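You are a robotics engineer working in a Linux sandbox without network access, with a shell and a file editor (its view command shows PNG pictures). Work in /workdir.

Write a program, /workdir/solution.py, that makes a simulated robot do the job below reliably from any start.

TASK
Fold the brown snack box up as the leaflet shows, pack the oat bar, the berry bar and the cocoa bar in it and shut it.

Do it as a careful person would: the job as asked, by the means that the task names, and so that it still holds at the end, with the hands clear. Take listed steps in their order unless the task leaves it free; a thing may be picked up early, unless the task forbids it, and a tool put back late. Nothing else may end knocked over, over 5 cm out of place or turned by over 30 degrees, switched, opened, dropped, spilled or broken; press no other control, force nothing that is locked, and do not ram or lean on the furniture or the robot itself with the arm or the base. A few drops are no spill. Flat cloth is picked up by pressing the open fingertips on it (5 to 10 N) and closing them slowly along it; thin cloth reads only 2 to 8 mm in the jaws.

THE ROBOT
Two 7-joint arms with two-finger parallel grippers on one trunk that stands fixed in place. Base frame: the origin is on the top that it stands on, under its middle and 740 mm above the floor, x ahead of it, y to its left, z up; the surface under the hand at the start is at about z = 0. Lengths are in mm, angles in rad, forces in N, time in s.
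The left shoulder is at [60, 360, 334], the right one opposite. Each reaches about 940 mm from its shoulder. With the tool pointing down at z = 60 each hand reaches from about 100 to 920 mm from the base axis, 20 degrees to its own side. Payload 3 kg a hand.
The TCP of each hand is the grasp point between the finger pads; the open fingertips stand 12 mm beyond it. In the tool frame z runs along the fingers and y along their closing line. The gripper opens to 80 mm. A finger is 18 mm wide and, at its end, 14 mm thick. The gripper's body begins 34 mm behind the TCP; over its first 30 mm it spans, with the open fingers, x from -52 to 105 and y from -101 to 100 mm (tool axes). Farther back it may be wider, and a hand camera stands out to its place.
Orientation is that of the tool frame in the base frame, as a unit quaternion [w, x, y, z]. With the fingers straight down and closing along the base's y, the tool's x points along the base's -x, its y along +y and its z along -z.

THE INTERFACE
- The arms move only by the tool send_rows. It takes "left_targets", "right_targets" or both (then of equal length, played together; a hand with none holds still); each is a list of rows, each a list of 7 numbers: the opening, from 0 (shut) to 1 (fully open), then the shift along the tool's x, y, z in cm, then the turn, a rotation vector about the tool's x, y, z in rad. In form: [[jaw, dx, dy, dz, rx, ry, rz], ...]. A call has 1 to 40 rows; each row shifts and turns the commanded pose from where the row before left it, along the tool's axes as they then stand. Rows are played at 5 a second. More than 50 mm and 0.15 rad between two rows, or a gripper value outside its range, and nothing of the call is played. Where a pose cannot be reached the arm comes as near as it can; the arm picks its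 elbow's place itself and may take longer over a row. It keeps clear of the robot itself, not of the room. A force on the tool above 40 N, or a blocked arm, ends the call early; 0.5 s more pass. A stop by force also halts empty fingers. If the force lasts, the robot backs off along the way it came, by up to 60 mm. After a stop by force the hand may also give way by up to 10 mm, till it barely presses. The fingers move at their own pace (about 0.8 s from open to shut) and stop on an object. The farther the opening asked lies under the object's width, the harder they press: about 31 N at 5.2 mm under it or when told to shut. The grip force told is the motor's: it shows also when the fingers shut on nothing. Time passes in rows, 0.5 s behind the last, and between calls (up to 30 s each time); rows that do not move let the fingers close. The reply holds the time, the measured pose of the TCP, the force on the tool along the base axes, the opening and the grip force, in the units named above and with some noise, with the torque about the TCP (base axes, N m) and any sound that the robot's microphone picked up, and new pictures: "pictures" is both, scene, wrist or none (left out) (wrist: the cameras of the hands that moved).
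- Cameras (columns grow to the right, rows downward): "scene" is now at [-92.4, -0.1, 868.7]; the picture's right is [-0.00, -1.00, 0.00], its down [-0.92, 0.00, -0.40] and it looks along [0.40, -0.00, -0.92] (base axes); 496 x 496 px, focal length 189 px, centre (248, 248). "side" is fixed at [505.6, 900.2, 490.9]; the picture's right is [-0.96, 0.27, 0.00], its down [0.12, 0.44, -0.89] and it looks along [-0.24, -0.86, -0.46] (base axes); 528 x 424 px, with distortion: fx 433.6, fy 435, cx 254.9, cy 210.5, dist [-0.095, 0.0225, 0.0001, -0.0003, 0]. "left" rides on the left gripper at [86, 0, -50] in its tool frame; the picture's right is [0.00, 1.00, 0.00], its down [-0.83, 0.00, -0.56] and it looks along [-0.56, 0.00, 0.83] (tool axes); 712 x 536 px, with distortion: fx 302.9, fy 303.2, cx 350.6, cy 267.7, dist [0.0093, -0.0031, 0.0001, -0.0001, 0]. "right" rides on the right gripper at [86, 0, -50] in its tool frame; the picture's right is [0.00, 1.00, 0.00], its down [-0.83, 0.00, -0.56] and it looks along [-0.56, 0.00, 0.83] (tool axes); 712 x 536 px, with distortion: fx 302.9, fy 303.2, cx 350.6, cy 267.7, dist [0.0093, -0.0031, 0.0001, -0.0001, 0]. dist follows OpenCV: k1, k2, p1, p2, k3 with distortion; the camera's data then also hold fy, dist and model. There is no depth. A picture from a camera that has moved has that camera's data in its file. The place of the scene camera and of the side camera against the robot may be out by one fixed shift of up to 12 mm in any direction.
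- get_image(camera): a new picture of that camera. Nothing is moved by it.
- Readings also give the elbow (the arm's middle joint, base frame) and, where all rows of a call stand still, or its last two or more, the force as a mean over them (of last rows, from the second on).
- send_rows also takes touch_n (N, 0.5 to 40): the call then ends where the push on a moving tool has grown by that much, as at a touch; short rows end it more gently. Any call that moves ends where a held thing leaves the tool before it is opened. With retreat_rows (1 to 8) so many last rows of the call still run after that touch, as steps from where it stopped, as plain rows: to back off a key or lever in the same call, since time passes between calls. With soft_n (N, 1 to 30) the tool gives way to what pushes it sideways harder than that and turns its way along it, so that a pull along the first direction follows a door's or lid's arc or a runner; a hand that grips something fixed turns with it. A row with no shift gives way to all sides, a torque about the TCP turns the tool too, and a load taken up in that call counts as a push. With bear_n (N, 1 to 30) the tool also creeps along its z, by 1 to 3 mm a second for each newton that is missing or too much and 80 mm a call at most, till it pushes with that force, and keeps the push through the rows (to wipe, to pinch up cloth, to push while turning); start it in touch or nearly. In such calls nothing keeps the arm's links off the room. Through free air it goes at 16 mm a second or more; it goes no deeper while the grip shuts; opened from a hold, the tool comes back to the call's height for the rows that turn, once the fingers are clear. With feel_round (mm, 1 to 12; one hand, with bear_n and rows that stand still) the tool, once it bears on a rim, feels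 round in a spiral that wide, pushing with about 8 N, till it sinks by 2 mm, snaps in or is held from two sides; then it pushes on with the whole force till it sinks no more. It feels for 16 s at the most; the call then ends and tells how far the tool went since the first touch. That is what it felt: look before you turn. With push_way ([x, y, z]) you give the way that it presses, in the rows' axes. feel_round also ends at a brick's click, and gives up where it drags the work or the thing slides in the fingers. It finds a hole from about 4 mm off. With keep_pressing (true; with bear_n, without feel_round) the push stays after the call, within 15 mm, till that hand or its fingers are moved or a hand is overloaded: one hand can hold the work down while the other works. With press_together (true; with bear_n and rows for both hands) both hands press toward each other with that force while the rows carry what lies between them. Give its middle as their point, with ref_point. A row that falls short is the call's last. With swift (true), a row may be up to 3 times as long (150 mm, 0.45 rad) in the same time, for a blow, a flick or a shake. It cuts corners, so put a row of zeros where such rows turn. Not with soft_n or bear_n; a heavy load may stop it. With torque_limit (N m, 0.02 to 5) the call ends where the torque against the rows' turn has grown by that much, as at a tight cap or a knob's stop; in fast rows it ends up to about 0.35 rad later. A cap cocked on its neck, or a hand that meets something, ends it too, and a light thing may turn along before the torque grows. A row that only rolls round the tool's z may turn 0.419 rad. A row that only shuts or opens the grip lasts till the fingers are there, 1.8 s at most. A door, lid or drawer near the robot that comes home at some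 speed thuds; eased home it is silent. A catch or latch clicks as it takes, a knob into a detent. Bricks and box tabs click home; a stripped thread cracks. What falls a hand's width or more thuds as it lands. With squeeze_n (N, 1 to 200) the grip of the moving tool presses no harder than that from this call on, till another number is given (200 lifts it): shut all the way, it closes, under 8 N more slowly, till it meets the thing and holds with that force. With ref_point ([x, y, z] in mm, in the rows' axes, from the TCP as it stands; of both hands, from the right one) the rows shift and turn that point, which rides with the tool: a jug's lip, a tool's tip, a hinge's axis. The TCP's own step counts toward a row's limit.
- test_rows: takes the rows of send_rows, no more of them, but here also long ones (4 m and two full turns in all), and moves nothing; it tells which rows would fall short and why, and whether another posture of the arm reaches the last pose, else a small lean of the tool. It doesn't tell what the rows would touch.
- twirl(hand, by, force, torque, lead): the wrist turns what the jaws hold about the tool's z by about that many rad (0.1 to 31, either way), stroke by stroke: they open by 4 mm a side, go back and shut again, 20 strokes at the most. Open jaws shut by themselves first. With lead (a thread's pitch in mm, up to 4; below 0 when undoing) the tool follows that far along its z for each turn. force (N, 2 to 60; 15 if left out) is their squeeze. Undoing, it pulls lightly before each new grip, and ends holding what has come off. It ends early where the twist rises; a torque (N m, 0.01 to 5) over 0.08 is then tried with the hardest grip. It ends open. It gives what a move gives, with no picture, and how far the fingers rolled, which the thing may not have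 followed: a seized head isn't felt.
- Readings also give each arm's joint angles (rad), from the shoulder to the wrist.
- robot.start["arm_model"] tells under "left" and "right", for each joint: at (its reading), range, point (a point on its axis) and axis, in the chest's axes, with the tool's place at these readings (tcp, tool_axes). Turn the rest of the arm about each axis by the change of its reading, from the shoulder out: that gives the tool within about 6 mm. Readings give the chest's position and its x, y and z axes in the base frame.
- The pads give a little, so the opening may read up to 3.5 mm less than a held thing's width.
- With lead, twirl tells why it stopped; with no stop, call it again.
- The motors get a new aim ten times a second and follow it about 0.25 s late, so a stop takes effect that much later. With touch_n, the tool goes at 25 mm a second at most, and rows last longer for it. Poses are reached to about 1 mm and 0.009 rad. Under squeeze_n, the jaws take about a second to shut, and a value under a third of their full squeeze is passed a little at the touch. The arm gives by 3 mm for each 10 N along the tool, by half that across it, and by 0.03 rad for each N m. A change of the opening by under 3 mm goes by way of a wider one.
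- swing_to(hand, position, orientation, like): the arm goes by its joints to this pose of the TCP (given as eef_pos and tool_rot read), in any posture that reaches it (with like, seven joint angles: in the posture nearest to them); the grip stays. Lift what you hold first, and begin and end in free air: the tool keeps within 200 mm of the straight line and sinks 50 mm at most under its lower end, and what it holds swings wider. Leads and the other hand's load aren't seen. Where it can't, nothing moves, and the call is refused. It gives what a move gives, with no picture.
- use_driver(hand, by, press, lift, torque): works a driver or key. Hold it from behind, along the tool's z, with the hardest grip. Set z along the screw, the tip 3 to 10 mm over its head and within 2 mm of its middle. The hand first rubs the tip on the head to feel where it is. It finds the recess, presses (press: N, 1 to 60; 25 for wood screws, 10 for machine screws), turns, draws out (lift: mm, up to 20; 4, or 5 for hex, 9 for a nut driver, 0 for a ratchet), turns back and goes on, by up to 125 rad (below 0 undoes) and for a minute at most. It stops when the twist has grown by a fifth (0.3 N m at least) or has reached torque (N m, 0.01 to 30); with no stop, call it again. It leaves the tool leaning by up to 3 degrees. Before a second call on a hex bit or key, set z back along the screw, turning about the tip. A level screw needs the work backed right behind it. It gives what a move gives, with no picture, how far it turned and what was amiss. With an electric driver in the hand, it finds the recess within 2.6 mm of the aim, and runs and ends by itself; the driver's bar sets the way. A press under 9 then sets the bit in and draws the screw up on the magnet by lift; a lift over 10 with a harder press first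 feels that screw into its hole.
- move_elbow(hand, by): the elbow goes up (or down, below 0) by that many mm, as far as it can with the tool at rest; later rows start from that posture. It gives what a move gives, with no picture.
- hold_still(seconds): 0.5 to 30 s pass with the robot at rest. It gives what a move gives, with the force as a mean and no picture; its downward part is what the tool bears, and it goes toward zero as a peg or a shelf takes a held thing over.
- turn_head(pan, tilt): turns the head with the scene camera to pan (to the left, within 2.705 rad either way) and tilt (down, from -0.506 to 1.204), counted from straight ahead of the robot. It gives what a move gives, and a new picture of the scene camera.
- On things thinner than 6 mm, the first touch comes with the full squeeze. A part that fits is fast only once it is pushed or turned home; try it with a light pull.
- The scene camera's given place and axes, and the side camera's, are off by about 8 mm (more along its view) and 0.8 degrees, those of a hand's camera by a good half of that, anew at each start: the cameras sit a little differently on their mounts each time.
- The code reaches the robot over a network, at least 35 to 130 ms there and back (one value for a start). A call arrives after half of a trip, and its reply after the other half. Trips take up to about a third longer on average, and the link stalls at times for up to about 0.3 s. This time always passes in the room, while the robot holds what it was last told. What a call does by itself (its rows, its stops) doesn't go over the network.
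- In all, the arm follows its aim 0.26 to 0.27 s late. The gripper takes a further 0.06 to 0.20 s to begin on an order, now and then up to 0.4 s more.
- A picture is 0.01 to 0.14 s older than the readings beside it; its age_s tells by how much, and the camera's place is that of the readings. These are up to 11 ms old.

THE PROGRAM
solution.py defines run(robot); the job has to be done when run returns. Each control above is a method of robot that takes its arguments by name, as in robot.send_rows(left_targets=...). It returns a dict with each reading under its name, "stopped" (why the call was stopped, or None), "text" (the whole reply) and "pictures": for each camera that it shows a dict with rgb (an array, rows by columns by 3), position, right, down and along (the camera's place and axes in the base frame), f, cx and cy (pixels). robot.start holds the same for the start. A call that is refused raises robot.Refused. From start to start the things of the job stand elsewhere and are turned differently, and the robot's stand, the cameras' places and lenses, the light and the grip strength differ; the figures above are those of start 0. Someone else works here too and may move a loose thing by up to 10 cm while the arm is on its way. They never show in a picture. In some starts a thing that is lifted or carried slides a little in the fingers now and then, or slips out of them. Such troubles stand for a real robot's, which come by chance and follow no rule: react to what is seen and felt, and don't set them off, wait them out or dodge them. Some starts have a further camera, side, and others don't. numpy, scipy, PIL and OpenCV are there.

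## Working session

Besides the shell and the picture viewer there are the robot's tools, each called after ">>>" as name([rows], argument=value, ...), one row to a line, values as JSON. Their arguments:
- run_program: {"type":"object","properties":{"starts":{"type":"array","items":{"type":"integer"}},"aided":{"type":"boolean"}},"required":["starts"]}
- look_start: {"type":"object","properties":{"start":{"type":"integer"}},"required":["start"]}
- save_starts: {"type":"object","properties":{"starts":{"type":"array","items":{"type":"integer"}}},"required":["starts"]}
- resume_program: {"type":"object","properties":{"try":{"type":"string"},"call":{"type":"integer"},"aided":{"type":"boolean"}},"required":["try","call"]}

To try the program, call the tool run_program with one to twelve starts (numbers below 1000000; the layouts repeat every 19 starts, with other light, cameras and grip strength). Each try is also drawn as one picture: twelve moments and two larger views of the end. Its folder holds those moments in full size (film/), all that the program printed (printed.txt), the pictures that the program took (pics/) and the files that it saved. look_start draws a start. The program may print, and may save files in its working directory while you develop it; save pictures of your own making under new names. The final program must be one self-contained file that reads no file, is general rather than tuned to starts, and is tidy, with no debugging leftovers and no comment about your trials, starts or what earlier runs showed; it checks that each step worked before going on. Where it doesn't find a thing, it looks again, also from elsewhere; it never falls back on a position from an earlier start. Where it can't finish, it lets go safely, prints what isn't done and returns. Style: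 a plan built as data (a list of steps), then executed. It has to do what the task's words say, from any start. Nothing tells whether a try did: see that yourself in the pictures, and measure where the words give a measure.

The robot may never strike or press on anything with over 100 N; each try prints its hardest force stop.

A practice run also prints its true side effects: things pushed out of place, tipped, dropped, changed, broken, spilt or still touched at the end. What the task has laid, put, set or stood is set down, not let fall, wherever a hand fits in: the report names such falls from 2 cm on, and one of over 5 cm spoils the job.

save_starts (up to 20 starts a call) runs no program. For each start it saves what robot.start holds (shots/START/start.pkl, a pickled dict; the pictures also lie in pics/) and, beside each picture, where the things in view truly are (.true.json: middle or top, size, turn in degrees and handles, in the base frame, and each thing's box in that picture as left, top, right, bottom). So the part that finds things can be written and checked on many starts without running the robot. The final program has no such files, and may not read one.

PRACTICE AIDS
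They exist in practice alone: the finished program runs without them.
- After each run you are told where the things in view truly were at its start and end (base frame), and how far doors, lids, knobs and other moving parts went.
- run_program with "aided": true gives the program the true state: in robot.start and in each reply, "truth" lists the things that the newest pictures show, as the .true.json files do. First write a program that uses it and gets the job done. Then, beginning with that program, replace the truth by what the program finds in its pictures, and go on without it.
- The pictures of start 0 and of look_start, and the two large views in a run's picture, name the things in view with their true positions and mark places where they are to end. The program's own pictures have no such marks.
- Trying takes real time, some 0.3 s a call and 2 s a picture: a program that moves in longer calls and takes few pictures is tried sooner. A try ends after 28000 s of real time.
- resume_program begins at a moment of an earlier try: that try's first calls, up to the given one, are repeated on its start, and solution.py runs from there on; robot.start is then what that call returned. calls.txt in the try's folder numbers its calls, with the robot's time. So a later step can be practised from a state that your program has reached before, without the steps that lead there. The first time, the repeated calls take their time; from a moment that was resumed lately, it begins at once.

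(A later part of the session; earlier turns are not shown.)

```bash
cd /workdir && cat ways.py
```

```text
# ---------------------------------------------------------------- where the fingers go

Edge = namedtuple('Edge', 'azimuth crease length')
EDGES = {'side+': Edge(0, 86.3, 49), 'side-': Edge(180, 86.3, 49), 'front': Edge(90, 91.5, 101),
         'flap': Edge(-90, 312, 41), 'wing+': Edge(0, 82, 41), 'wing-': Edge(180, 82, 41)}
BACK_CREASE = vec(0, -91.5, 1.5)
FRONT = ('front', 'top', 'inner')


def sign_of(name):
    return 1 if name.endswith('+') else -1


def tips_at(box, p, R):
    return box.pose(p - R[:, 2] * TIP, R)


def lies_flat(box, u, v, azimuth):
    """Whether there is flat card under both open fingertips."""
    flat = [np.float32(PANELS[name][3]) for name, (R, _) in box.placements().items() if R[2, 2] > 0.995]
    tips = [vec(u, v, 0) + a * heading(azimuth) + b * heading(azimuth + 90) for a in (-15, 15) for b in (-62, 62)]
    return all(any(cv2.pointPolygonTest(outline, tuple(tip[:2]), False) >= 0 for outline in flat) for tip in tips)


def holding(box, spots, azimuths, leans=(0, -15, -30)):
    """Ways to press the card down with the open fingertips."""
    return [Way(hand, 1.0, [tips_at(box, vec(u, v, z), down(az, lean)) for z in (70, CARD)], abs(lean) / 10, (u, v, az, lean))
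            for (u, v), az in product(spots, azimuths) if lies_flat(box, u, v, az) for lean, hand in product(leans, OTHER)]


def holding_lid(box, spots, azimuths):
    """Ways to press the raised lid down on the table, which tips the tray up."""
    def on_lid(u, v, R, angle, above=0):
        T, R = rot(X, -angle), rot(X, -0.6 * angle) @ R
        p = BACK_CREASE + T @ (vec(u, v, CARD) - BACK_CREASE)
        return tips_at(box, p + Z * (above + 54 * abs(R[:, 1] @ T[:, 2])), R)

    raised = box.angles['back']
    return [Way(hand, 1.0, [on_lid(u, v, down(az, lean), *at) for at in ((raised, 25), (raised,), (raised / 2,), (0,))],
                abs(lean) / 10, (u, v, az, lean))
            for (u, v), az, lean, hand in product(spots, azimuths, (0, -15, -30), OTHER)]


class Lifter:
    """The flat side of the shut fingers, facing the free edge of a panel."""

    def __init__(self, box, edge, along, flipped):
        self.box, self.edge, self.along = box, edge, along
        self.R = rot(Z, edge.azimuth) @ rot(Y, -1.5) @ rot(X, 4) @ down(180 * flipped)
        self.face = vec(8.7 if flipped else -8.7, 0, TIP)
        self.inward = -box.R @ heading(edge.azimuth)

    def pose(self, out, z):
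        """The face's lower edge that far out from the crease and that high."""
        azimuth = self.edge.azimuth
        p = heading(azimuth) * (self.edge.crease + out) + heading(azimuth + 90) * self.along + Z * z
        return self.box.pose(p - self.R @ self.face, self.R)

    def place(self, p, R):
        p = self.box.local(p + R @ self.face)
        return p @ heading(self.edge.azimuth) - self.edge.crease, p[2]

    def folding(self, angle):
        """First the face pushes the panel's edge, then the fingertip its outside, at last straight down."""
        length = self.edge.length
        if angle < 80:
            return self.pose(length * cos(angle), length * sin(angle) - 10)
        radius = (length - 8) * (cos(136) / cos(angle) if angle > 136 else 1)
        return self.pose(radius * cos(angle) + 1.5 * sin(angle), 1.5 + radius * sin(angle) - 1.5 * cos(angle))


def lifting(box, name, alongs, end):
    edge, ways = EDGES[name], []
    for along, flipped, hand in product(alongs, (0, 1), OTHER):
        lifter = Lifter(box, edge, along, flipped)
        ways.append(Way(hand, 0.0, [lifter.pose(edge.length + 6, 70), lifter.pose(edge.length + 6, 1), lifter.pose(*end)],
                        abs(along - np.mean(alongs)) / 20 + 3 * flipped, (along, flipped)))
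    return ways


def side_ways(box, name):
    s = sign_of(name)
    spots = [(-s * d, v) for d in (30, 60) for v in (-60, -30, 0, 30, 60)]
    return (lifting(box, name, (-65, -35, 0, 35, 65), (-30, 30)), holding(box, spots, (0, 25, -25, 180, 155, 205)),
            lambda lifter, holder: max(0, abs(lifter[0] * s - holder[1]) - 25) / 3)


def peg(box, name, angle, azimuth, lean, z=16):
    """The shut fingers against the outside of an ear that stands at that angle."""
    su, sv, R = sign_of(name), 1 if name.startswith('front') else -1, down(azimuth, lean)
    along, normal = vec(-su * sin(angle), sv * cos(angle), 0), vec(-su * cos(angle), -sv * sin(angle), 0)
    radius = np.interp(angle, (10, 60), (51 + 3 * sv, 40))
    p = vec(su * 88, sv * 88, z + TIP) + along * radius - normal * (np.abs(normal @ R) @ vec(9.5, 16, 0) + 1.5)
    return box.pose(p, R)


def ear_ways(box, name, start, top):
    corner = vec(*PANELS[name][1])
    sweep = [(start, 70), *product(np.linspace(start, top, 5), [16])]
    pegs = [Way(hand, 0.0, [peg(box, name, a, az, lean, z) for a, z in sweep],
                abs(lean) / 3, (az, lean)) for az, lean, hand in product(range(0, 360, 30), (0, 12, -12), OTHER)]
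    spots = [spot for spot in product((-50, -20, 20, 50), (-210, -170, -115, -50, 0, 50, 115, 145))
             if 130 < norm(spot - corner) < 290]
    return (pegs, holding(box, spots, range(0, 360, 45), (0, -20)),
            lambda _, holder: max(0, norm(holder[:2] - corner) - 190) / 10)


def front_ways(box):
    return lifting(box, 'front', (-12, 0, 12), (-42, 50)), holding(box, [(u, -58) for u in (-20, 0, 20)], (-90,), (0,))


def inner_wall(front, top, inner, along):
    """A point on the inner wall's outside, as distance from the front crease and height."""
    total = front + top + inner
    return (47 * heading(front) + 7.1 * heading(front + top) + along * heading(total) + 1.5 * heading(total - 90)
            + 1.5 * Y)[:2]


def fork(box, u, azimuth, inner, outer, z, tilt=0):
    """Jaws astride the front wall, their pads that far outside its crease; a tilt lowers the outer finger."""
    opening = (outer - inner) / cos(tilt)
    middle = vec(u, 91.5 + (inner + outer) / 2, z - opening * sin(tilt) / 2)
    return (*tips_at(box, middle, rot(X, -tilt) @ down(azimuth)), opening / 80)


def limp(box):
    """Whether the front wall's upper creases have been worked too soft to pull it up by."""
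    return sum(box.angles[name] for name in FRONT) > 104


def front_path(box):
    """The fork's way from before the leaning front wall till that stands, with the inner wall level."""
    def behind(*angles, off=0):
        out, z = inner_wall(*angles, 36)
        return out + 14.3 + off, out + 54.3 + off, z

    front, top, inner = (box.angles[name] for name in FRONT)
    if limp(box):
        out, z = np.maximum(inner_wall(front, top, inner, 36), (-6, 64))
        return [(out + 28, out + 72, z), (4, 46, z), (2, 42, 55, 34), (-17, 21, 62, 34), (-33, 5, 64, 34), (-27, 5, 52, 25)]
    return [behind(front, top, inner, off=12), behind(front, top, inner), behind((front + 83) / 2, top + 3, inner + 1),
            behind(83, min(top + 12, 66), min(inner + 4, 12)), behind(84, 72, 13), behind(85, 80, 15)]


def fork_ways(box):
    places = [(70, 110, 110), (70, 110, 72), *(front_path(box)[2::2] if limp(box) else []), (-25, 15, 50), (-30, 10, 20)]
    forks = [Way(hand, 0.5, [fork(box, u, az, *at)[:2] for at in places], abs(u) / 10, (u, az))
             for u, az, hand in product((-48, -25, 0, 25, 48), (0, 180), OTHER)]
    return (forks, holding(box, list(product((-20, 0, 20), (-118, -170))), (90, -90), (0, -20)),
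            lambda _, holder: abs(holder[1] + 118) / 8)


def tipping(box, u, azimuth, angle, z=36):
    """A hand on the front wall, with the tray tipped that far about the back crease."""
    R = rot(X, angle)
    return box.pose(BACK_CREASE + R @ (vec(u, 88, z) - BACK_CREASE), R @ down(azimuth))


def tipping_ways(box):
    return [Way(hand, 0.5, [tipping(box, u, az, 0, 85)] + [tipping(box, u, az, a) for a in (0, 30, 60, 90)],
                abs(u) / 10, (u, az)) for u, az, hand in product((-30, 0, 30), (0, 180), OTHER)]


def lid_pressed(box):
    return box.folded({'floor': box.angles['back'], 'lid': 0})


def righting_ways(box):
    """The shut hand comes down on a tray that has stayed tipped."""
    return [Way(hand, 0.0, [box.pose((0, 5, z), down(azimuth)) for z in (215, 75)]) for azimuth, hand in product((90, -90), OTHER)]


def lid_part_ways(box, name):
    if name == 'flap':
        return (lifting(box, name, (-30, 0, 30), (-15, 25)),
                holding_lid(box, list(product((-15, 0, 15), (-180, -205))), (90, -90)))
    s = sign_of(name)
    return (lifting(box, name, (-270 * s, -240 * s, -210 * s), (-25, 12)),
            holding_lid(box, list(product((-30 * s, -55 * s), (-245, -225))), (0, 25, -25, 180, 155, 205)),
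            lambda lifter, holder: max(0, abs(lifter[0] * s - holder[1]) - 20) / 3)


# The lid's way over: angles of the back wall and the lid, the finger's distance from the lid's crease, the hand's tilt.
LID_WAY = [(5, 0, 162, 45), (28, 0, 162, 45), (41, 2, 162, 45), (53, 3, 162, 45), (68, 6, 150, 45), (80, 14, 148, 45), (88, 26, 120, 45),
           (90, 38, 68, 45), (90, 48, 66, 45), (90, 59, 67, 42), (90, 65, 68, 39), (90, 79, 68, 31.5), (90, 90, 68, 29.5)]


def pusher(box, u, azimuth, lean, total, behind=0, above=0):
    """The open jaws at the lid's outside: the front finger pushes it, the rear one ends behind the back wall."""
    back, _, reach, tilt = (np.interp(total, [b + a for b, a, _, _ in LID_WAY], column) for column in zip(*LID_WAY))
    R, across = rot(X, tilt) @ rot(Y, lean) @ down(azimuth), rot(X, tilt) @ Y
    normal, along = rot(X, -total) @ -Z, rot(X, -total) @ -Y
    p = BACK_CREASE + vec(u, -behind, above) + rot(X, -back) @ (-47 * Y) + normal * (1.5 + 8.7 * abs(normal @ R[:, 0]))
    if total < 60:
        p += 174.5 * along + rot(X, tilt - 15) @ (-11 * Z) - 14.3 * across
    else:
        p += reach * along + normal * 14.3 * max(0, -normal @ across)
    jaw = np.interp(total, (12, 28), (0, 1))
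    return (*tips_at(box, p - 40 * jaw * across, R), jaw)


def tucker(box, u, v, z, lean=25):
    """The shut fingers before the box; v and z are those of the lower edge that faces it."""
    R = down(90, lean)
    return tips_at(box, vec(u, v, z) + 8.7 * R[:, 0], R)


def on_flap(box, u, total, flap, off=0, reach=22):
    a = 180 - total
    p = vec(-91.5, 48.5, 0) + 173 * heading(a) + reach * heading(a - flap) + (1.5 + off) * heading(a - flap + 90)
    return tucker(box, u, p[0], p[1])


def lid_path(box):
    """Total angles and offsets for the pusher; a lid that stands up by itself is met from behind."""
    start = box.angles['back'] + box.angles['lid']
    if start > 70:
        return [(138, 190, 75), (138, 190), (138, 90), (138,)]
    return [(start, 25, 75), (start, 25), (start,)] + [(b + a,) for b, a, _, _ in LID_WAY if start + 5 < b + a <= 138]


def shutting_ways(box):
    pushers = [Way('right', 1.0, [pusher(box, *how, *at)[:2] for at in lid_path(box) + [(180,)]], abs(how[0]) / 4 + how[2] / 2, how)
               for how in product((-20, 0, 20), (0, 180), (0, 10, 20))]
    tuckers = [Way('left', 0.0, [tucker(box, u, v, z, 30) for v, z in ((140, 125), (125, 45), (93.5, 40))]
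                   + [tucker(box, u, 78, 55)], abs(u) / 10, u) for u in (-20, 0, 20)]
    return pushers, tuckers


def stops(box, goal, count):
    """The box on its way to the goal, never nearer to the leaflet than need be."""
    way = [box.moved(box.xy + (goal.xy - box.xy) * k / count, box.yaw + (goal.yaw - box.yaw) * k / count)
           for k in range(count + 1)]
    for stop in way[1:-1]:
        stop.xy[0] -= max(0, stop.outline()[:, 0].max() - max(410, box.outline()[:, 0].max(), goal.outline()[:, 0].max()))
    return way


def trailed(box, spot, stiffness, by):
    """Where the blank gets to when one spot of it is drawn along: it trails behind like a cart."""
    arm, yaw = spot + 65 * Y, box.yaw
    for _ in range(6):
        yaw += math.degrees(np.cross(rot(Z, yaw) @ arm, by / 6)[2] / (arm @ arm + stiffness))
    return box.moved(box.at(*spot) + by - rot(Z, yaw) @ spot, yaw)


def sliding_ways(box, goal):
    """One corner of the shut fingers pressed on a flat panel; strokes that end nearer the goal cost less."""
    def miss(end):
        return (norm(end.xy - goal.xy) / 4 + 2 * max(0, abs(end.yaw - goal.yaw) - 17)
                + max(0, end.outline()[:, 0].max() - 410))

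    ways = []
    for name, (R, _) in box.placements().items():
        outline = np.array(PANELS[name][3])
        middle, half = (outline.min(0) + outline.max(0)) / 2, np.ptp(outline, axis=0) / 2
        spread = [(-50, 0, 50) if size > 80 else (0,) for size in half]
        for offset, longest in product(product(*spread), (170, 70)) if R[2, 2] > 0.995 and half.min() > 15 else ():
            spot = vec(*middle + offset, 0)
            by = box.moved(goal.xy, np.clip(box.yaw, goal.yaw - 12, goal.yaw + 12)).at(*spot) - box.at(*spot)
            by *= min(1, longest / max(norm(by), 1))
            end = trailed(box, spot, 150 ** 2 + 11 * half @ half, by)
            if miss(end) < miss(box) - 1.5:
                tip, cost = box.at(*spot) + CARD * Z, miss(end)
                ways += [Way(hand, 0.0, [(p + 65 * Z, R), (p, R), (p + 1.08 * by, R), (p + by + 70 * Z, R)], cost, end)
                         for azimuth, hand in product(range(0, 360, 45), OTHER)
                         for R in [down(azimuth, -10, 8)] for p in [tip - R @ vec(-8.7, 14.3, TIP)]]
    return ways


def hooking_ways(box, by):
    """The open fingers behind the shut box's far wall, to draw it toward the robot."""
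    return [Way(hand, 1.0, [tips_at(box, vec(u, 0, z), down(*attitude)) for u, z in ((104, 100), (104, 39), (100 - by, 39))])
            for attitude, hand in product(((180, 10), (0, -10)), OTHER)]


def on_wall(box, u, v, azimuth, z):
    return box.pose((u, v, z), down(azimuth))


def carrying_ways(box, goal):
    walls, way = [sign_of(name) for name in ('side+', 'side-') if box.angles[name] > 65], stops(box, goal, 4)
    return [Way(hand, 0.5, [on_wall(stop, s * 89, v, az, z) for stop, z in ((box, 85), *product(way, [low]), (goal, 85))],
                abs(v) / 20 + (low - 36) / 4 + max(0, *(-np.sign(BASE[hand][1]) * stop.at(s * 89, v, 0)[1] - 100 for stop in way)) / 4,
                (s * 89, v, az, low))
            for s, v, az, low, hand in product(walls, (-50, 0, 50), (90, -90), (36, 45), OTHER)]


def on_leaflet(xy, yaw, side, back=0, before=0, lift=0):
    """The jaws astride the middle of the leaflet's top edge, or that far back from it and before the sheet."""
    up = vec(0.477, 0, 0.879) / math.hypot(0.477, 0.879)
    R = rot(Z, yaw) @ np.c_[side * Y, np.cross(-up, side * Y), -up]
    return np.r_[xy, lift] + rot(Z, yaw) @ (vec(49, 0, 264) + up * (back - 18) + np.cross(up, Y) * before), R


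def leaflet_ways(place, goal):
    return [Way(hand, 0.8, [on_leaflet(*at, side, back, 12) for at, back in ((place, 70), (place, 0), (goal, 0), (goal, 70))],
                4 * (side * BASE[hand][1] < 0), side) for side, hand in product((1, -1), OTHER)]


# Where a bar lies: the middle of its underside and the direction of its length.
Place = namedtuple('Place', 'x y z yaw')


def block(place, size):
    return rot(Z, place.yaw), vec(*place[:3]) + Z * size[2] / 2, size / 2


def footprint(place, length=BAR[0], width=BAR[1]):
    grid = np.array(list(product(np.linspace(-0.5, 0.5, 13), np.linspace(-0.5, 0.5, 7), (0,))))
    return vec(*place[:3]) + grid * (length, width, 0) @ rot(Z, place.yaw).T


def reaches_into(place, area, margin=8):
    corners = footprint(place, *(BAR[:2] + 2 * margin))[[0, 6, 90, 84], :2]
    return cv2.intersectConvexConvex(area, np.float32(corners))[0] > 0


def on_bar(place, lean=0, above=0):
    return vec(*place[:3]) + Z * (7 + TIP + above + 6 * abs(sin(lean))), down(place.yaw, lean)


def bar_ways(places, leans, hands, lift):
    """The jaws across a bar that lies, or is to lie, at one of the places; these come with their costs."""
    return [Way(hand, 0.65, [on_bar(turned, lean, above) for above in (max(lift, 70), 0, lift)], cost + abs(lean) / 4, (turned, lean))
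            for (place, cost), turn, lean, hand in product(places, (0, 180), leans, hands)
            for turned in [place._replace(yaw=place.yaw + turn)]]


def dragging_ways(place, by):
    """The shut fingertips pressed on the middle of a bar's top."""
    top = vec(*place[:3]) + Z * BAR[2]
    return [Way(hand, 0.0, [(p - R @ vec(8.7 * np.sign(lean), 0, TIP), R) for p in (top + 65 * Z, top, top + by)],
                abs(lean) / 4 + 3 * bool(turn % 180 - 90))
            for turn, lean, hand in product(range(0, 360, 45), (0, 20, -20, 35, -35), OTHER) for R in [down(place.yaw + turn, lean)]]


def viewing_ways(target, distance, hands):
    """Ways to have a hand's camera look at the target from that far, best from straight above."""
    return [Way(hand, 1.0, [(target - R @ (distance * vec(-sin(24), 0, cos(24)) + vec(86, 0, -50)), R)], (lean + 24) / 2, az)
            for hand, az, lean in product(hands, range(0, 360, 30), (-24, -5, 15)) for R in [down(az, lean)]]
```

```bash
cd /workdir && cat eyes.py
```

```text
# ---------------------------------------------------------------- seeing

class Shape:
    """A flat convex piece with a thickness; points along its rim and the planes that bound it."""

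    def __init__(self, outline, thickness, spacing=6):
        corners = np.c_[outline, np.zeros(len(outline))]
        sides = np.roll(corners, -1, 0) - corners
        counts = np.round(norm(sides) / spacing).astype(int)
        outward = np.cross(sides, Z) / norm(sides)[:, None]
        self.rim = np.vstack([corner + side * (np.arange(n)[:, None] + 0.5) / max(n, 1)
                              for corner, side, n in zip(corners, sides, counts)])
        self.outward, self.thickness = np.repeat(outward, counts, 0), thickness
        self.normals, self.levels = np.vstack([outward, Z, -Z]), np.r_[(outward * corners).sum(1), thickness, 0]


def rectangle(size):
    return symmetric([(size[0] / 2, -size[1] / 2), (size[0] / 2, size[1] / 2)])


PANEL_SHAPES = {name: Shape(panel[3], CARD) for name, panel in PANELS.items()}
SHEET = Shape(rectangle((303, 422)), 2, 10)
BAR_BODY, BAR_ENDS = Shape(rectangle((96, 34)), 16, 4), Shape(rectangle((119, 35)), 1, 4)
BATTERY_SHAPE = Shape(rectangle(BATTERY), BATTERY[2])
# Colours as log(red/green), log(blue/green) and a seventh of log(brightness), less the same for the table.
COLOURS = {'table': vec(0, 0, 0), 'card': vec(0.26, -0.35, 0.02), 'wood': vec(0.4, -0.72, 0.02),
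           'pale': vec(0.1, -0.13, 0.07), 'glare': vec(0.02, -0.02, 0.13),
           'oat': vec(0.35, -1.05, 0.02), 'berry': vec(0.6, 0.4, 0), 'cocoa': vec(0.38, -0.24, -0.05)}
GROUNDS = {'card': ['table', 'wood'], 'pale': ['table'], 'oat': ['table'], 'berry': ['table', 'card', 'cocoa'],
           'cocoa': ['table', 'card', 'berry']}
WRAPPERS = {'oat': -1, 'berry': -1}     # colours that count against any other thing
Edges = namedtuple('Edges', 'piece local across distance weight free shift contrast')


def box_pieces(box):
    return [(PANEL_SHAPES[name], R, t) for name, (R, t) in box.placements().items()]


def sheet_pieces(xy, yaw):
    R = rot(Z, yaw)
    return [(SHEET, R @ rot(Y, -60.6), np.r_[xy, 0] + R @ vec(-19.5, 0, 132))]


def size_of(name, on_edge):
    return SIZES[name][[0, 2, 1]] if on_edge else SIZES[name]


def thing_pieces(name, place, on_edge):
    R, middle = rot(Z, place.yaw) @ rot(X, 90 * on_edge), vec(*place[:3]) + Z * size_of(name, on_edge) / 2
    shapes = [BATTERY_SHAPE] if name == 'battery' else [BAR_BODY, BAR_ENDS]
    return [(shape, R, middle - R[:, 2] * shape.thickness / 2) for shape in shapes]


def grid(*axes):
    return np.stack(np.meshgrid(*axes, indexing='ij'), -1).astype(float)


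def kind_of(name):
    return 'pale' if name == 'battery' else name


def first_hit(pieces, origin, rays):
    """How far each ray gets before it meets a piece."""
    normals = np.vstack([shape.normals @ R.T for shape, R, _ in pieces])
    levels = np.hstack([shape.levels + shape.normals @ ((t - origin) @ R) for shape, R, t in pieces])
    starts = np.cumsum([0] + [len(shape.levels) for shape, _, _ in pieces[:-1]])
    slopes = np.float32(normals @ rays.T) + np.float32(1e-12)
    depths = np.float32(levels)[:, None] / slopes
    enter = np.maximum.reduceat(np.where(slopes < 0, depths, 0), starts)
    leave = np.minimum.reduceat(np.where(slopes > 0, depths, np.inf), starts)
    return np.where(enter < leave, enter, np.inf).min(0)


class View:
    """One picture, with the place of its camera and the parts of the robot that were in its way."""

    def __init__(self, eyes, camera, picture, robot):
        self.eyes, self.camera, self.picture = eyes, camera, picture
        logs = np.log(cv2.GaussianBlur(np.float32(picture['rgb']), (0, 0), 0.7) + 4)
        self.shade = logs.mean(2)
        self.colour = np.dstack([logs[..., ::2] - logs[..., 1:2], self.shade / 7])
        self.focal, self.centre = vec(picture['f'], picture.get('fy', picture['f'])), vec(picture['cx'], picture['cy'])
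        self.bend = picture.get('dist', (0, 0))[:2]
        origin, axes = self.pose()
        height, width = self.shade.shape
        rays = (np.dstack(np.meshgrid(np.arange(4, width + 4, 8), np.arange(4, height + 4, 8))) - self.centre) / self.focal
        rays = np.dstack([rays / self.distortion(rays), np.ones(rays.shape[:2])])
        centres, radii = (robot[:, :3] - origin) @ axes, robot[:, 3]
        along = rays @ centres.T / norm(rays)[..., None]
        met = (along > 0) & (norm(centres) ** 2 - along ** 2 < radii ** 2) & (norm(centres) > radii + 5)
        self.robot = np.float32(np.where(met, along - radii, 1e4).min(2))
        self.colour -= eyes.table_colour(self)
        self.kinds = np.argmin([norm(self.colour - np.float32(colour)) for colour in COLOURS.values()], 0).astype(np.uint8)
        self.signals = {}

    def pose(self):
        offset = self.eyes.offsets[self.camera]
        axes = np.array([self.picture[name] for name in ('right', 'down', 'along')]).T
        return self.picture['position'] + axes @ offset[:3], axes @ cv2.Rodrigues(np.radians(offset[3:]))[0]

    def distortion(self, flat):
        square = np.minimum(flat[..., :1] ** 2 + flat[..., 1:] ** 2, 3)
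        return 1 + square * (self.bend[0] + square * self.bend[1])

    def project(self, points):
        """Pixels of the points, and whether they are in plain sight."""
        origin, axes = self.pose()
        local = (points - origin) @ axes
        flat = local[..., :2] / np.maximum(local[..., 2:], 1)
        pixels = np.float32(flat * self.distortion(flat) * self.focal + self.centre)
        inside = (local[..., 2] > 15) & (pixels > 3).all(-1) & (pixels < vec(*self.shade.shape[::-1]) - 4).all(-1)
        cells = np.where(inside[..., None], pixels / 8, 0).astype(int)
        return pixels, inside & (self.robot[cells[..., 1], cells[..., 0]] > norm(local))

    def sample(self, image, points, screens=()):
        """What the image holds at the points, and whether they are in sight past these pieces."""
        pixels, seen = self.project(points)
        if screens and seen.any():
            rays = points[seen] - self.pose()[0]
            seen[seen] = first_hit(screens, self.pose()[0], rays) > 1
        pixels = np.where(seen[..., None], pixels + 0.5, 0).astype(int)
        return image[pixels[..., 1], pixels[..., 0]], seen

    def signal(self, kind):
        """A picture that reads 1 on things of this kind and about 0 on what they lie on."""
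        if kind not in self.signals:
            ways = [(COLOURS[ground], (COLOURS[kind] - COLOURS[ground]) * (1, 1, kind != 'card')) for ground in GROUNDS[kind]]
            parts = np.min([(self.colour - start) @ way / (way @ way) for start, way in ways], 0)
            self.signals[kind] = np.float32(np.clip(parts, -0.1, 1.2))
        return self.signals[kind]

    def edges(self, pieces, signal, reach):
        """The rim points in sight, and for each the strongest edge within that many mm across it."""
        origin, _ = self.pose()
        piece = np.hstack([np.full(len(shape.rim), k) for k, (shape, _, _) in enumerate(pieces)])
        local, outward = (np.vstack([getattr(shape, part) for shape, _, _ in pieces]) for part in ('rim', 'outward'))
        R, t, thickness = (np.array(part)[piece] for part in zip(*[(R, t, shape.thickness) for shape, R, t in pieces]))
        outward = (R @ outward[..., None])[..., 0]
        rays = rims = (R @ local[..., None])[..., 0] + t - origin
        across = np.cross(np.cross(R[:, :, 2], outward), rays)
        upper = (across * outward).sum(1) * (across * R[:, :, 2]).sum(1) > 0
        local, rays = local + (thickness * upper)[:, None] * Z, rays + (thickness * upper)[:, None] * R[:, :, 2]
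        across = np.cross(np.cross(R[:, :, 2], outward), rays)
        distance = norm(rays)
        weight = norm(across) / distance
        across /= np.maximum(norm(across), 1e-6)[:, None]
        across *= np.sign((across * (outward + R[:, :, 2] * (2 * upper[:, None] - 1))).sum(1))[:, None]
        # A cut edge that is in sight but not lit from above is dark: only half of it shows the card's colour.
        dark = ((outward * rays).sum(1) < 0) & (outward[:, 2] < 0.5) & (thickness == CARD)
        inset = dark * CARD / 2 * np.abs((across * R[:, :, 2]).sum(1))
        (pixels, seen), grain = self.project(origin + rays), distance / self.focal[0]
        piece, local, rays, across, distance, weight, pixels, grain, inset = (
            part[seen] for part in (piece, local, rays, across, distance, weight, pixels, grain, inset))
        beyond = np.min([first_hit(pieces, origin, (rays + across * out[:, None]) / distance[:, None])
                         for out in (0.5 + 0.5 * grain, 1.5 + 2.5 * grain)], 0)
        # An edge in front of more card tells nothing where a crease lies right behind it.
        keep, backed = beyond > distance + 6, np.isfinite(beyond)
        backed &= keep
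        keep[backed] = distances(rays[backed] * (beyond / distance)[backed, None], rims).min(1) > 7
        piece, local, rays, across, distance, weight, pixels, grain, inset, free = (
            part[keep] for part in (piece, local, rays, across, distance, weight, pixels, grain, inset, np.isinf(beyond)))
        if not keep.any():
            return Edges(piece, local, across, distance, weight, free, distance, distance)
        per_mm = self.project(origin + rays + across)[0] - pixels
        shifts = np.maximum(reach, 1.5 * grain)[:, None] * np.linspace(-1, 1, 21)
        half = np.maximum(np.maximum(1.7 * grain, 0.8), reach / 10)[:, None]
        spots = [np.float32(pixels[:, None] + (shifts + s * half - inset[:, None])[..., None] * per_mm[:, None]) for s in (-1, 1)]
        colour, shade = (np.subtract(*[cv2.remap(image, at, None, cv2.INTER_LINEAR, borderMode=cv2.BORDER_REPLICATE) for at in spots])
                         for image in (self.signal(signal), self.shade))
        contrast = np.where(free[:, None], colour / 0.5, np.abs(shade) / 0.25)
        best = np.argmax(contrast * (1 - 0.25 * np.linspace(-1, 1, 21) ** 2), 1)
        rows = np.arange(len(best))
        return Edges(piece, local, across, distance, weight * np.where(free, 1, 0.4), free, shifts[rows, best],
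                     np.clip(contrast[rows, best], 0, 1))


def adjust(views, model, spread, signal, reaches, trust=None):
    """Least squares on the edges: the changes of the model's figures. The cameras give a little too."""
    eyes, count, cameras = views[0].eyes, len(spread), list(MOUNTING)
    spread = np.r_[spread, eyes.slack * np.ravel(list(MOUNTING.values()))]
    change, eyes.offsets = np.zeros(len(spread)), dict(eyes.mounts)
    for reach in reaches:
        pieces = [model(change[:count] + 0.1 * step) for step in np.eye(count + 1, count, -1)]
        R, t = (np.array([[piece[i] for piece in variant] for variant in pieces]) for i in (1, 2))
        A, b = np.diag(spread ** -2.0), -change / spread ** 2
        for view in views:
            found = view.edges(pieces[0], signal, reach)
            points = (R[:, found.piece] @ found.local[..., None])[..., 0] + t[:, found.piece]
            (origin, axes), k = view.pose(), count + 6 * cameras.index(view.camera)
            J = np.zeros((len(found.piece), len(spread)))
            J[:, :count] = ((points[1:] - points[0]) * found.across).sum(2).T / 0.1
            J[:, k:k + 6] = -np.c_[found.across @ axes, np.radians(np.cross(points[0] - origin, found.across) @ axes)]
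            noise = np.hypot(0.7, 0.7 * found.distance / view.focal[0])
            weight = (0.3 * found.weight * np.clip(2 * found.contrast - 0.5, 0, 1) / noise ** 2
                      / (1 + (found.shift / np.maximum(0.4 * reach, noise)) ** 2))
            weight *= 1 if trust is None else trust[found.piece]
            A, b = A + J.T @ (weight[:, None] * J), b + J.T @ (weight * found.shift)
        change += np.linalg.solve(A, b)
        eyes.offsets = {camera: eyes.mounts[camera] + by for camera, by in zip(cameras, change[count:].reshape(-1, 6))}
    return change[:count]


def agreement(views, pieces, signal, reach=2):
    """For each piece, how much of its rim is in sight and how much of that lies on an edge."""
    found = [view.edges(pieces, signal, reach) for view in views]
    return [sum(np.bincount(e.piece, e.weight * e.contrast ** power, len(pieces)) for e in found) for power in (0, 1)]


def coverage(views, places, points, worth, screens=()):
    """For each place (x, y, yaw) of a thing, what the kinds of colour at these points of it are worth."""
    worth, score = np.float32([worth.get(kind, 0) for kind in COLOURS]), 0
    flat = places[:, :1] + 1j * places[:, 1:2] + np.exp(1j * np.radians(places[:, 2:])) * (points[:, 0] + 1j * points[:, 1])
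    for view in views:
        kinds, seen = view.sample(view.kinds, np.dstack([flat.real, flat.imag, np.broadcast_to(points[:, 2], flat.shape)]), screens)
        score = score + (seen * worth[kinds]).sum(1)
    return score


def peaks(places, scores, count):
    """The best places that differ from each other."""
    for _ in range(count):
        best = places[np.argmax(scores)]
        yield best
        scores = np.where(norm((places - best) * (1, 1, 2)) < 50, -np.inf, scores)


def family(names):
    """Which panels are these or hang on them."""
    found = set(names)
    for name, panel in PANELS.items():
        if panel[0] in found:
            found.add(name)
    return np.array([name in found for name in PANELS])


def settle(views, box, reaches, trust=None, loose=(), bend=True, within=12):
    """Fits the box's place, and the creases that are folded, to the edges nearby."""
    names = [name for name, (R, _) in box.placements().items() if bend and name != 'floor' and (R[2, 2] < 0.999 or name in loose)]

    def changed(by):
        return box.moved(box.xy + by[:2], box.yaw + by[2]).folded({name: box.angles[name] + d for name, d in zip(names, by[3:])})

    spread = [within, within, within / 3] + [5 if name in loose else 2 if abs(box.angles[name]) > 5 else 1 for name in names]
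    return changed(adjust(views, lambda by: box_pieces(changed(by)), spread, 'card', reaches, trust))


def partly(box, angles, part):
    return box.folded({name: box.angles[name] + part * (angle - box.angles[name]) for name, angle in angles.items()})


def best_fold(views, boxes):
    def score(box):
        length, matched = agreement(views, box_pieces(box), 'card', 3.5)
        return (matched - 0.55 * length).sum() - 0.02 * sum(abs(box.angles[name] - boxes[0].angles[name]) for name in PANELS)

    return max(boxes, key=score)


def swept(views, box, name, child=None):
    """Tries all angles for one crease; a child crease takes up the change."""
    angles = np.arange(-55 if 'ear' in name else -5, 125, 2 if name in ('back', 'lid') else 4 if name == 'front' else 6)
    folds = [{name: angle, **({child: box.angles[child] + box.angles[name] - angle} if child else {})} for angle in angles]
    return best_fold(views, [box] + [box.folded(fold) for fold in folds if -6 < fold.get(child, 0) < 125])


MOUNTING = {'left': (5, 5, 6, 0.5, 0.5, 0.5), 'right': (5, 5, 6, 0.5, 0.5, 0.5), 'scene': (8, 8, 12, 0.9, 0.9, 0.9)}
LINKAGE = np.array([(0, s * y, z, r) for s in (1, -1) for y, z, r in ((8, 3, 14), (10, -10, 14), (16, -22, 13), (20, -32, 14))], float)
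INSIDE = grid(np.linspace(-0.45, 0.45, 9), (-0.35, 0.35), [0.6]).reshape(-1, 3)       # of a thing, as parts of its size
TABLE_WIDTH = 1220
TABLE_SPOTS = grid(range(100, 590, 15), range(-600, 500, 15), [0]).reshape(-1, 3)


class Eyes:
    def __init__(self, arms):
        self.arms, self.table, self.table_end = arms, {}, None
        self.mounts, self.slack = dict.fromkeys(MOUNTING, np.zeros(6)), 1
        self.offsets = dict(self.mounts)

    def view(self, camera, picture):
        robot = [MAST + (0, 0, 0, 6)]
        for hand in OTHER:
            (p, R), fingers = self.arms.pose(hand), LINKAGE.copy()
            fingers[:, 1] += np.sign(fingers[:, 1]) * self.arms.width(hand) / 2
            robot += [np.c_[self.arms.body(hand), RADIUS + 8][LINK < (HAND if hand == camera else FINGER)],
                      np.c_[p + fingers[:, :3] @ R.T, fingers[:, 3]]]
            if hand == self.arms.room.carrier:
                robot += [np.r_[p + R @ vec(x, 0, 10), 24] for x in range(-54, 55, 18)]
        return View(self, camera, picture, np.vstack(robot))

    def take(self, *cameras):
        return [self.view(camera, self.arms.robot.get_image(camera=camera)['pictures'][camera]) for camera in cameras]

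    def table_colour(self, view):
        """The commonest of the bluish colours that this camera's first picture shows where the table is."""
        if view.camera not in self.table:
            colours, seen = view.sample(view.colour, TABLE_SPOTS)
            colours = colours[seen]
            alike = norm(colours[:, None] - colours[::5]) < 0.05
            bluish = colours[::5, 1] - colours[::5, 0] > np.percentile(colours[:, 1] - colours[:, 0], 95) - 0.12
            self.table[view.camera] = np.median(colours[alike[:, np.argmax(alike.sum(0) * bluish)]], 0)
        return self.table[view.camera]

    def screens(self):
        room = self.arms.room
        return sheet_pieces(*room.easel) + box_pieces(room.box)

    def find_table(self, views):
        """The table's right end: its two ends are long straight steps in brightness or colour."""
        ys = np.arange(-950, -400, 4)
        steps = np.zeros(len(ys))
        for view, (side, end) in product(views, ((-1, 0), (1, TABLE_WIDTH))):
            points = grid(range(120, 590, 20), ys + end, [0])[:, :, 0]
            (inner, seen), (outer, also) = (view.sample(view.colour, points + side * out * Y, self.screens()) for out in (-6, 6))
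            step = norm((outer - inner) * (1, 1, 7)) if side > 0 else 7 * (outer - inner)[..., 2] * (norm(outer) < 0.09)
            steps += (np.tanh(step / 0.2) * seen * also * (norm(inner) < 0.06)).sum(0)
        return ys[steps.argmax()] if steps.max() > 10 else None

    def on_table(self, points):
        return np.abs(points[..., 1] - self.table_end - TABLE_WIDTH / 2) < TABLE_WIDTH / 2 - 10

    def bare(self, views, points):
        """Which of these points are seen to be bare table, lit or in shadow."""
        found = [view.sample(view.colour, points, self.screens()) for view in views]
        return self.on_table(points) & np.any([seen & (norm(colour * (1, 1, 0.6)) < 0.09) for colour, seen in found], 0)

    def find_leaflet(self, views):
        self.offsets = dict(self.mounts)
        _, R, t = sheet_pieces((0, 0), 0)[0]
        inside = (SHEET.rim - 11 * SHEET.outward)[::2] @ R.T + t
        outside = (SHEET.rim + 14 * SHEET.outward)[::3] @ R.T + t
        places = grid(range(250, 640, 12), range(-420, 360, 12), range(-25, 26, 5)).reshape(-1, 3)
        scene = [view for view in views if view.camera == 'scene']
        scores = (coverage(scene, places, inside, {'pale': 1, 'table': -1, 'card': -0.5})
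                  + coverage(scene, places, outside[outside[:, 2] < 40], {'table': 1}))
        (x, y, yaw), found = places[np.argmax(scores)], []
        for reaches in ((20, 14, 9, 6, 4), (45, 35, 28, 20, 14, 9, 6, 4)):
            by = adjust(views, lambda by: sheet_pieces((x + by[0], y + by[1]), yaw + by[2]), (20, 20, 5), 'pale', reaches)
            place = vec(x, y) + by[:2], yaw + by[2]
            length, matched = np.sum(agreement(views, sheet_pieces(*place), 'pale', 4), 1)
            found.append((matched / max(length, 80), place))
        share, place = max(found, key=lambda pair: pair[0])
        return place if share > 0.5 else None

    def find_thing(self, views, name):
        """Where a bar or the battery lies."""
        kind, screens, guesses = kind_of(name), self.screens(), set()
        spots = grid(range(-20, 600, 8), self.table_end + np.arange(10, TABLE_WIDTH, 8), [0]).reshape(-1, 3)
        dense = coverage(views, spots, grid((-9, 0, 9), (-9, 0, 9), [14]).reshape(-1, 3), {**WRAPPERS, kind: 1}, screens)
        spots = spots[np.argsort(-dense)[:np.clip((dense > 1).sum(), 1, 250)]]
        places = np.array([(x, y, yaw) for x, y, _ in spots for yaw in range(0, 180, 12)])
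        for on_edge in (False, True):
            length, width, height = size = size_of(name, on_edge)
            outside = np.vstack([grid(np.linspace(-0.4, 0.4, 4) * length, (-width / 2 - 16, width / 2 + 16), [height / 2]),
                                 grid((-length / 2 - 14, length / 2 + 14), (-8, 8), [height / 2])]).reshape(-1, 3)
            scores = (coverage(views, places, INSIDE * size, {**WRAPPERS, kind: 1, 'table': -1}, screens)
                      + coverage(views, places, outside, {kind: -1}, screens))
            guesses.update(map(tuple, peaks(places, scores, 2 - on_edge)))
        return self.fit_thing(views, name, guesses)

    def fit_thing(self, views, name, guesses, rim=75):
        """The thing's exact place near one of the guesses (x, y, yaw), if so much of its rim is seen there."""
        kind, found = kind_of(name), []
        for (x, y, yaw), on_edge in product(guesses, (False, True)):
            z = CARD * (block_gap(vec(x, y, 0)[None], 0, self.arms.room.box.blocks()) < 2)
            by = adjust(views, lambda by: thing_pieces(name, Place(x + by[0], y + by[1], z, yaw + by[2]), on_edge),
                        (15, 15, 15), kind, (16, 12, 9, 6, 4, 3, 2))
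            place = Place(x + by[0], y + by[1], z, yaw + by[2])
            sights = [np.sum(agreement([view], thing_pieces(name, place, on_edge), kind, 2.5), 1) for view in views]
            shares = [matched / max(length, rim) for length, matched in sights]
            coloured = coverage(views, vec(x, y, yaw)[None] + by, INSIDE * size_of(name, on_edge), {**WRAPPERS, kind: 1},
                                self.screens())[0] / len(INSIDE)
            if max(shares) > 0.55 and coloured > 0.35:
                found.append((sum(shares) + coloured - 0.13 * on_edge * len(views), place))
        return max(found)[1] if found else None

    def spot_box(self, views, box, expected=None):
        """Roughly where the box lies, wherever that may be."""
        def best(guesses, reaches):
            def scored(box):
                length, matched = agreement(views, box_pieces(box), 'card', reaches[-1] / 2)
                return (matched - 0.3 * length).sum(), box

            return max((scored(settle(views, guess, reaches, bend=False)) for guess in guesses), key=lambda pair: pair[0])[1]

        self.offsets = dict(self.mounts)
        turn = 88 if abs(box.angles['lid']) < 45 and not expected else 40
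        places = grid(range(0, 520, 14), range(-420, 460, 14), box.yaw + np.arange(-turn, turn + 1, 8)).reshape(-1, 3)
        guesses, worth = [], {'card': 1, 'table': -1.5, 'pale': -1.5, 'glare': -1, 'wood': -1}
        for guess in [partly(box, expected, part) for part in (0, 0.35, 0.7, 1)] if expected else [box]:
            inside = np.vstack([(shape.rim - 9 * shape.outward)[2::8] @ R.T + t for shape, R, t in box_pieces(guess.moved((0, 0), 0))])
            likely = places[np.argsort(-coverage(views, places, inside[::8], worth))[:3000]]
            guesses += [guess.moved((x, y), yaw) for x, y, yaw in peaks(likely, coverage(views, likely, inside, worth), 3)]
        near = best(guesses, (25, 18, 12))
        near = best([near.moved(near.at(0, v, 0), near.yaw) for v in range(-56, 57, 14)], (12, 9, 6))
        return box.moved(near.xy, near.yaw)

    def find_box(self, views, box, panels=(), expected=None):
        """The box where it is thought to be or, if that fits better, anywhere else."""
        share, near = self.fit_box(views, box, panels, expected, thorough=True)
        if share < 0.965:
            other, far = self.fit_box(views, self.spot_box(views, box, expected), panels, expected, thorough=True)
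            if other > (share + 0.01 if share > 0.9 else 0.85):
                return far
        return near if share > 0.9 else None

    def calibrate(self, views, box):
        """Fits the cameras' mounts to their pictures of the flat blank; returns the blank if they then agree."""
        box = self.spot_box([view for view in views if view.camera != 'scene'], box)
        by = adjust(views, lambda by: box_pieces(box.moved(box.xy + by[:2], box.yaw + by[2])), (20, 20, 5), 'card',
                    (36, 28, 22, 16, 12, 8, 5, 3, 2, 2))
        box = box.moved(box.xy + by[:2], box.yaw + by[2])
        for camera in MOUNTING:
            length, matched = agreement([view for view in views if view.camera == camera], box_pieces(box), 'card')
            if np.sum(matched) < max(60, 0.8 * np.sum(length)):
                return None
        self.mounts, self.slack = dict(self.offsets), 0.2
        return box

    def fit_box(self, views, box, panels=(), expected=None, thorough=False):
        """Fits the box close to where it is thought to be, those creases anew; gives the share of its rim that matches, and it."""
        close = [view for view in views if view.camera != 'scene'] or views
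        trust = family(['back' if box.angles['floor'] else 'floor'])
        before, box, fits = box, box.folded(expected or {}), []
        for reaches, within, bonus in (((14, 9, 5, 3), 12, 1), ((4, 3), 1.5, 1.04)):
            fit = settle(views, box, reaches, trust & ~family(panels), within=within)
            fits.append((bonus * agreement(views, box_pieces(fit), 'card')[1] @ (trust & ~family(panels)), within, fit, self.offsets))
        _, within, box, self.offsets = max(fits)
        if expected and len(expected) > 1:
            box = best_fold(close, [partly(before, expected, part).moved(box.xy, box.yaw) for part in np.linspace(1, 0, 40)])
        sweeps = [(name,) for name in panels] + [(PANELS[name][0], name) for name in panels if PANELS[name][0] in panels]
        for names in sweeps + sweeps[:len(panels)] * (len(panels) > 1):
            box = swept(close, box, *names)
        for _ in range(2):
            box = settle(views, box, (6, 4, 2.5), trust, panels, within=within / 2)
            length, matched = agreement(close, box_pieces(box), 'card')
            astray = [name for name, seen, good in zip(PANELS, length * trust, matched) if seen > 3 and good < 0.5 * seen]
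            astray = [name for name in ['back'] * ('lid' in astray) + astray if 'ear' in name or (thorough and name != 'floor')]
            if not astray:
                break
            for name in astray:
                box = swept(close, box, name)
        return matched @ trust / max(12, length @ trust), box
```

```bash
cd /workdir && cat raw.py tfork.py | head -120; ls runs | tail -30; cat sub.py
```

```text
from ev import *
import os,json
CAM=np.array([[0,1,0],[-0.83,0,-0.56],[-0.56,0,0.83]]).T; CAM/=np.linalg.norm(CAM,axis=0)
class Raw:
    """Views from the pictures of a tidy run; the arm postures are guessed."""
    def __init__(s,run):
        s.d=f'runs/{run}/pics/'; s.files={int(f[:-4].split('_')[0]):f[:-4] for f in sorted(os.listdir(s.d)) if f.endswith('png') and not f.startswith('000')}
        s.arms=Arms.__new__(Arms); s.arms.room=Room(); s.eyes=Eyes(s.arms); s.arms.jaw={h:1 for h in OTHER}
        s.views(sorted(s.files)[:3])
    def view(s,i):
        f=s.files[i]; cam=f.split('_')[1]; p={k:np.array(v) if isinstance(v,list) else v for k,v in json.load(open(s.d+f+'.json')).items()}; p['rgb']=np.ascontiguousarray(cv2.imread(s.d+f+'.png')[...,::-1]); r={}
        for h in OTHER:
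            q=PARKED[h]
            if h==cam:
                R=Rotation.from_matrix(np.array([p[n] for n in('right','down','along')]).T@CAM.T).as_matrix(); P=p['position']-R@vec(86,0,-50)
                q=solve(h,P[None],R[None],usual_posture(h,P[None],R[None],0),pull=8)[0][0]
            P,R=tool_pose(h,q); x,y,z,w=Rotation.from_matrix(R).as_quat(); r.update({h+'_eef_pos':P,h+'_tool_rot':[w,x,y,z],h+'_joint angles':q,h+'_width':80})
        s.arms.reply=r; v=s.eyes.view(cam,p); v.id=i; return v
    def views(s,ids): return [s.view(i) for i in ids if i in s.files]
def calibrated(run,xy,yaw):
    r=Raw(run); ids=sorted(r.files); cams=[r.files[i].split('_')[1][0] for i in ids]; s=''.join(cams); k=s.index('lllllrrrrrslr')
    r.arms.room.easel=r.eyes.find_leaflet(r.views(ids[k+10:k+13])); r.box=r.arms.room.box=r.eyes.calibrate(r.views(ids[k:k+13]),Box(xy,yaw)); return r
exec(''.join(open('/workdir/'+f).read() for f in('core.py','arms.py','ways.py')))
for ey,wall in ((-150,-790),(100,-545),(0,-600)):
  for dx,dy,yaw in ((0,0,0),(8,5,2),(-8,-5,-2)):
    room=Room(); room.easel=(vec(514,ey),0); room.wall=wall; room.things={'battery':block(Place(450,ey+320,0,-78),BATTERY)}
    room.box=b=Box((285+dx,-60+dy),yaw,{'side+':83,'side-':83,'front ear+':85,'front ear-':85,'back ear+':85,'back ear-':85,'front':40,'top':44,'inner':3})
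    w,h,e=fork_ways(b); W,H,r=best_pair(room.tracks(w),room.tracks(h),e)
    print(ey,dx,W.way.hand,W.way.detail,H.way.detail,round(r),round(W.room),round(H.room))
108_start62
108_start64
108_start67
108_start70
108_start71
108_start73
109_start21
109_start28
109_start29
109_start30
109_start31
109_start32
109_start33
109_start34
109_start37
109_start57
109_start70
109_start71
110_start76
110_start77
110_start78
110_start79
110_start80
110_start81
110_start82
110_start83
110_start84
110_start85
110_start86
110_start87
def sub(f,a,b):
    s=open(f).read(); assert s.count(a)==1,(f,a,s.count(a)); open(f,'w').write(s.replace(a,b))
def cut(f,a,b,new):
    s=open(f).read(); i=s.index(a); j=s.index(b,i); open(f,'w').write(s[:i]+new+s[j:])
```

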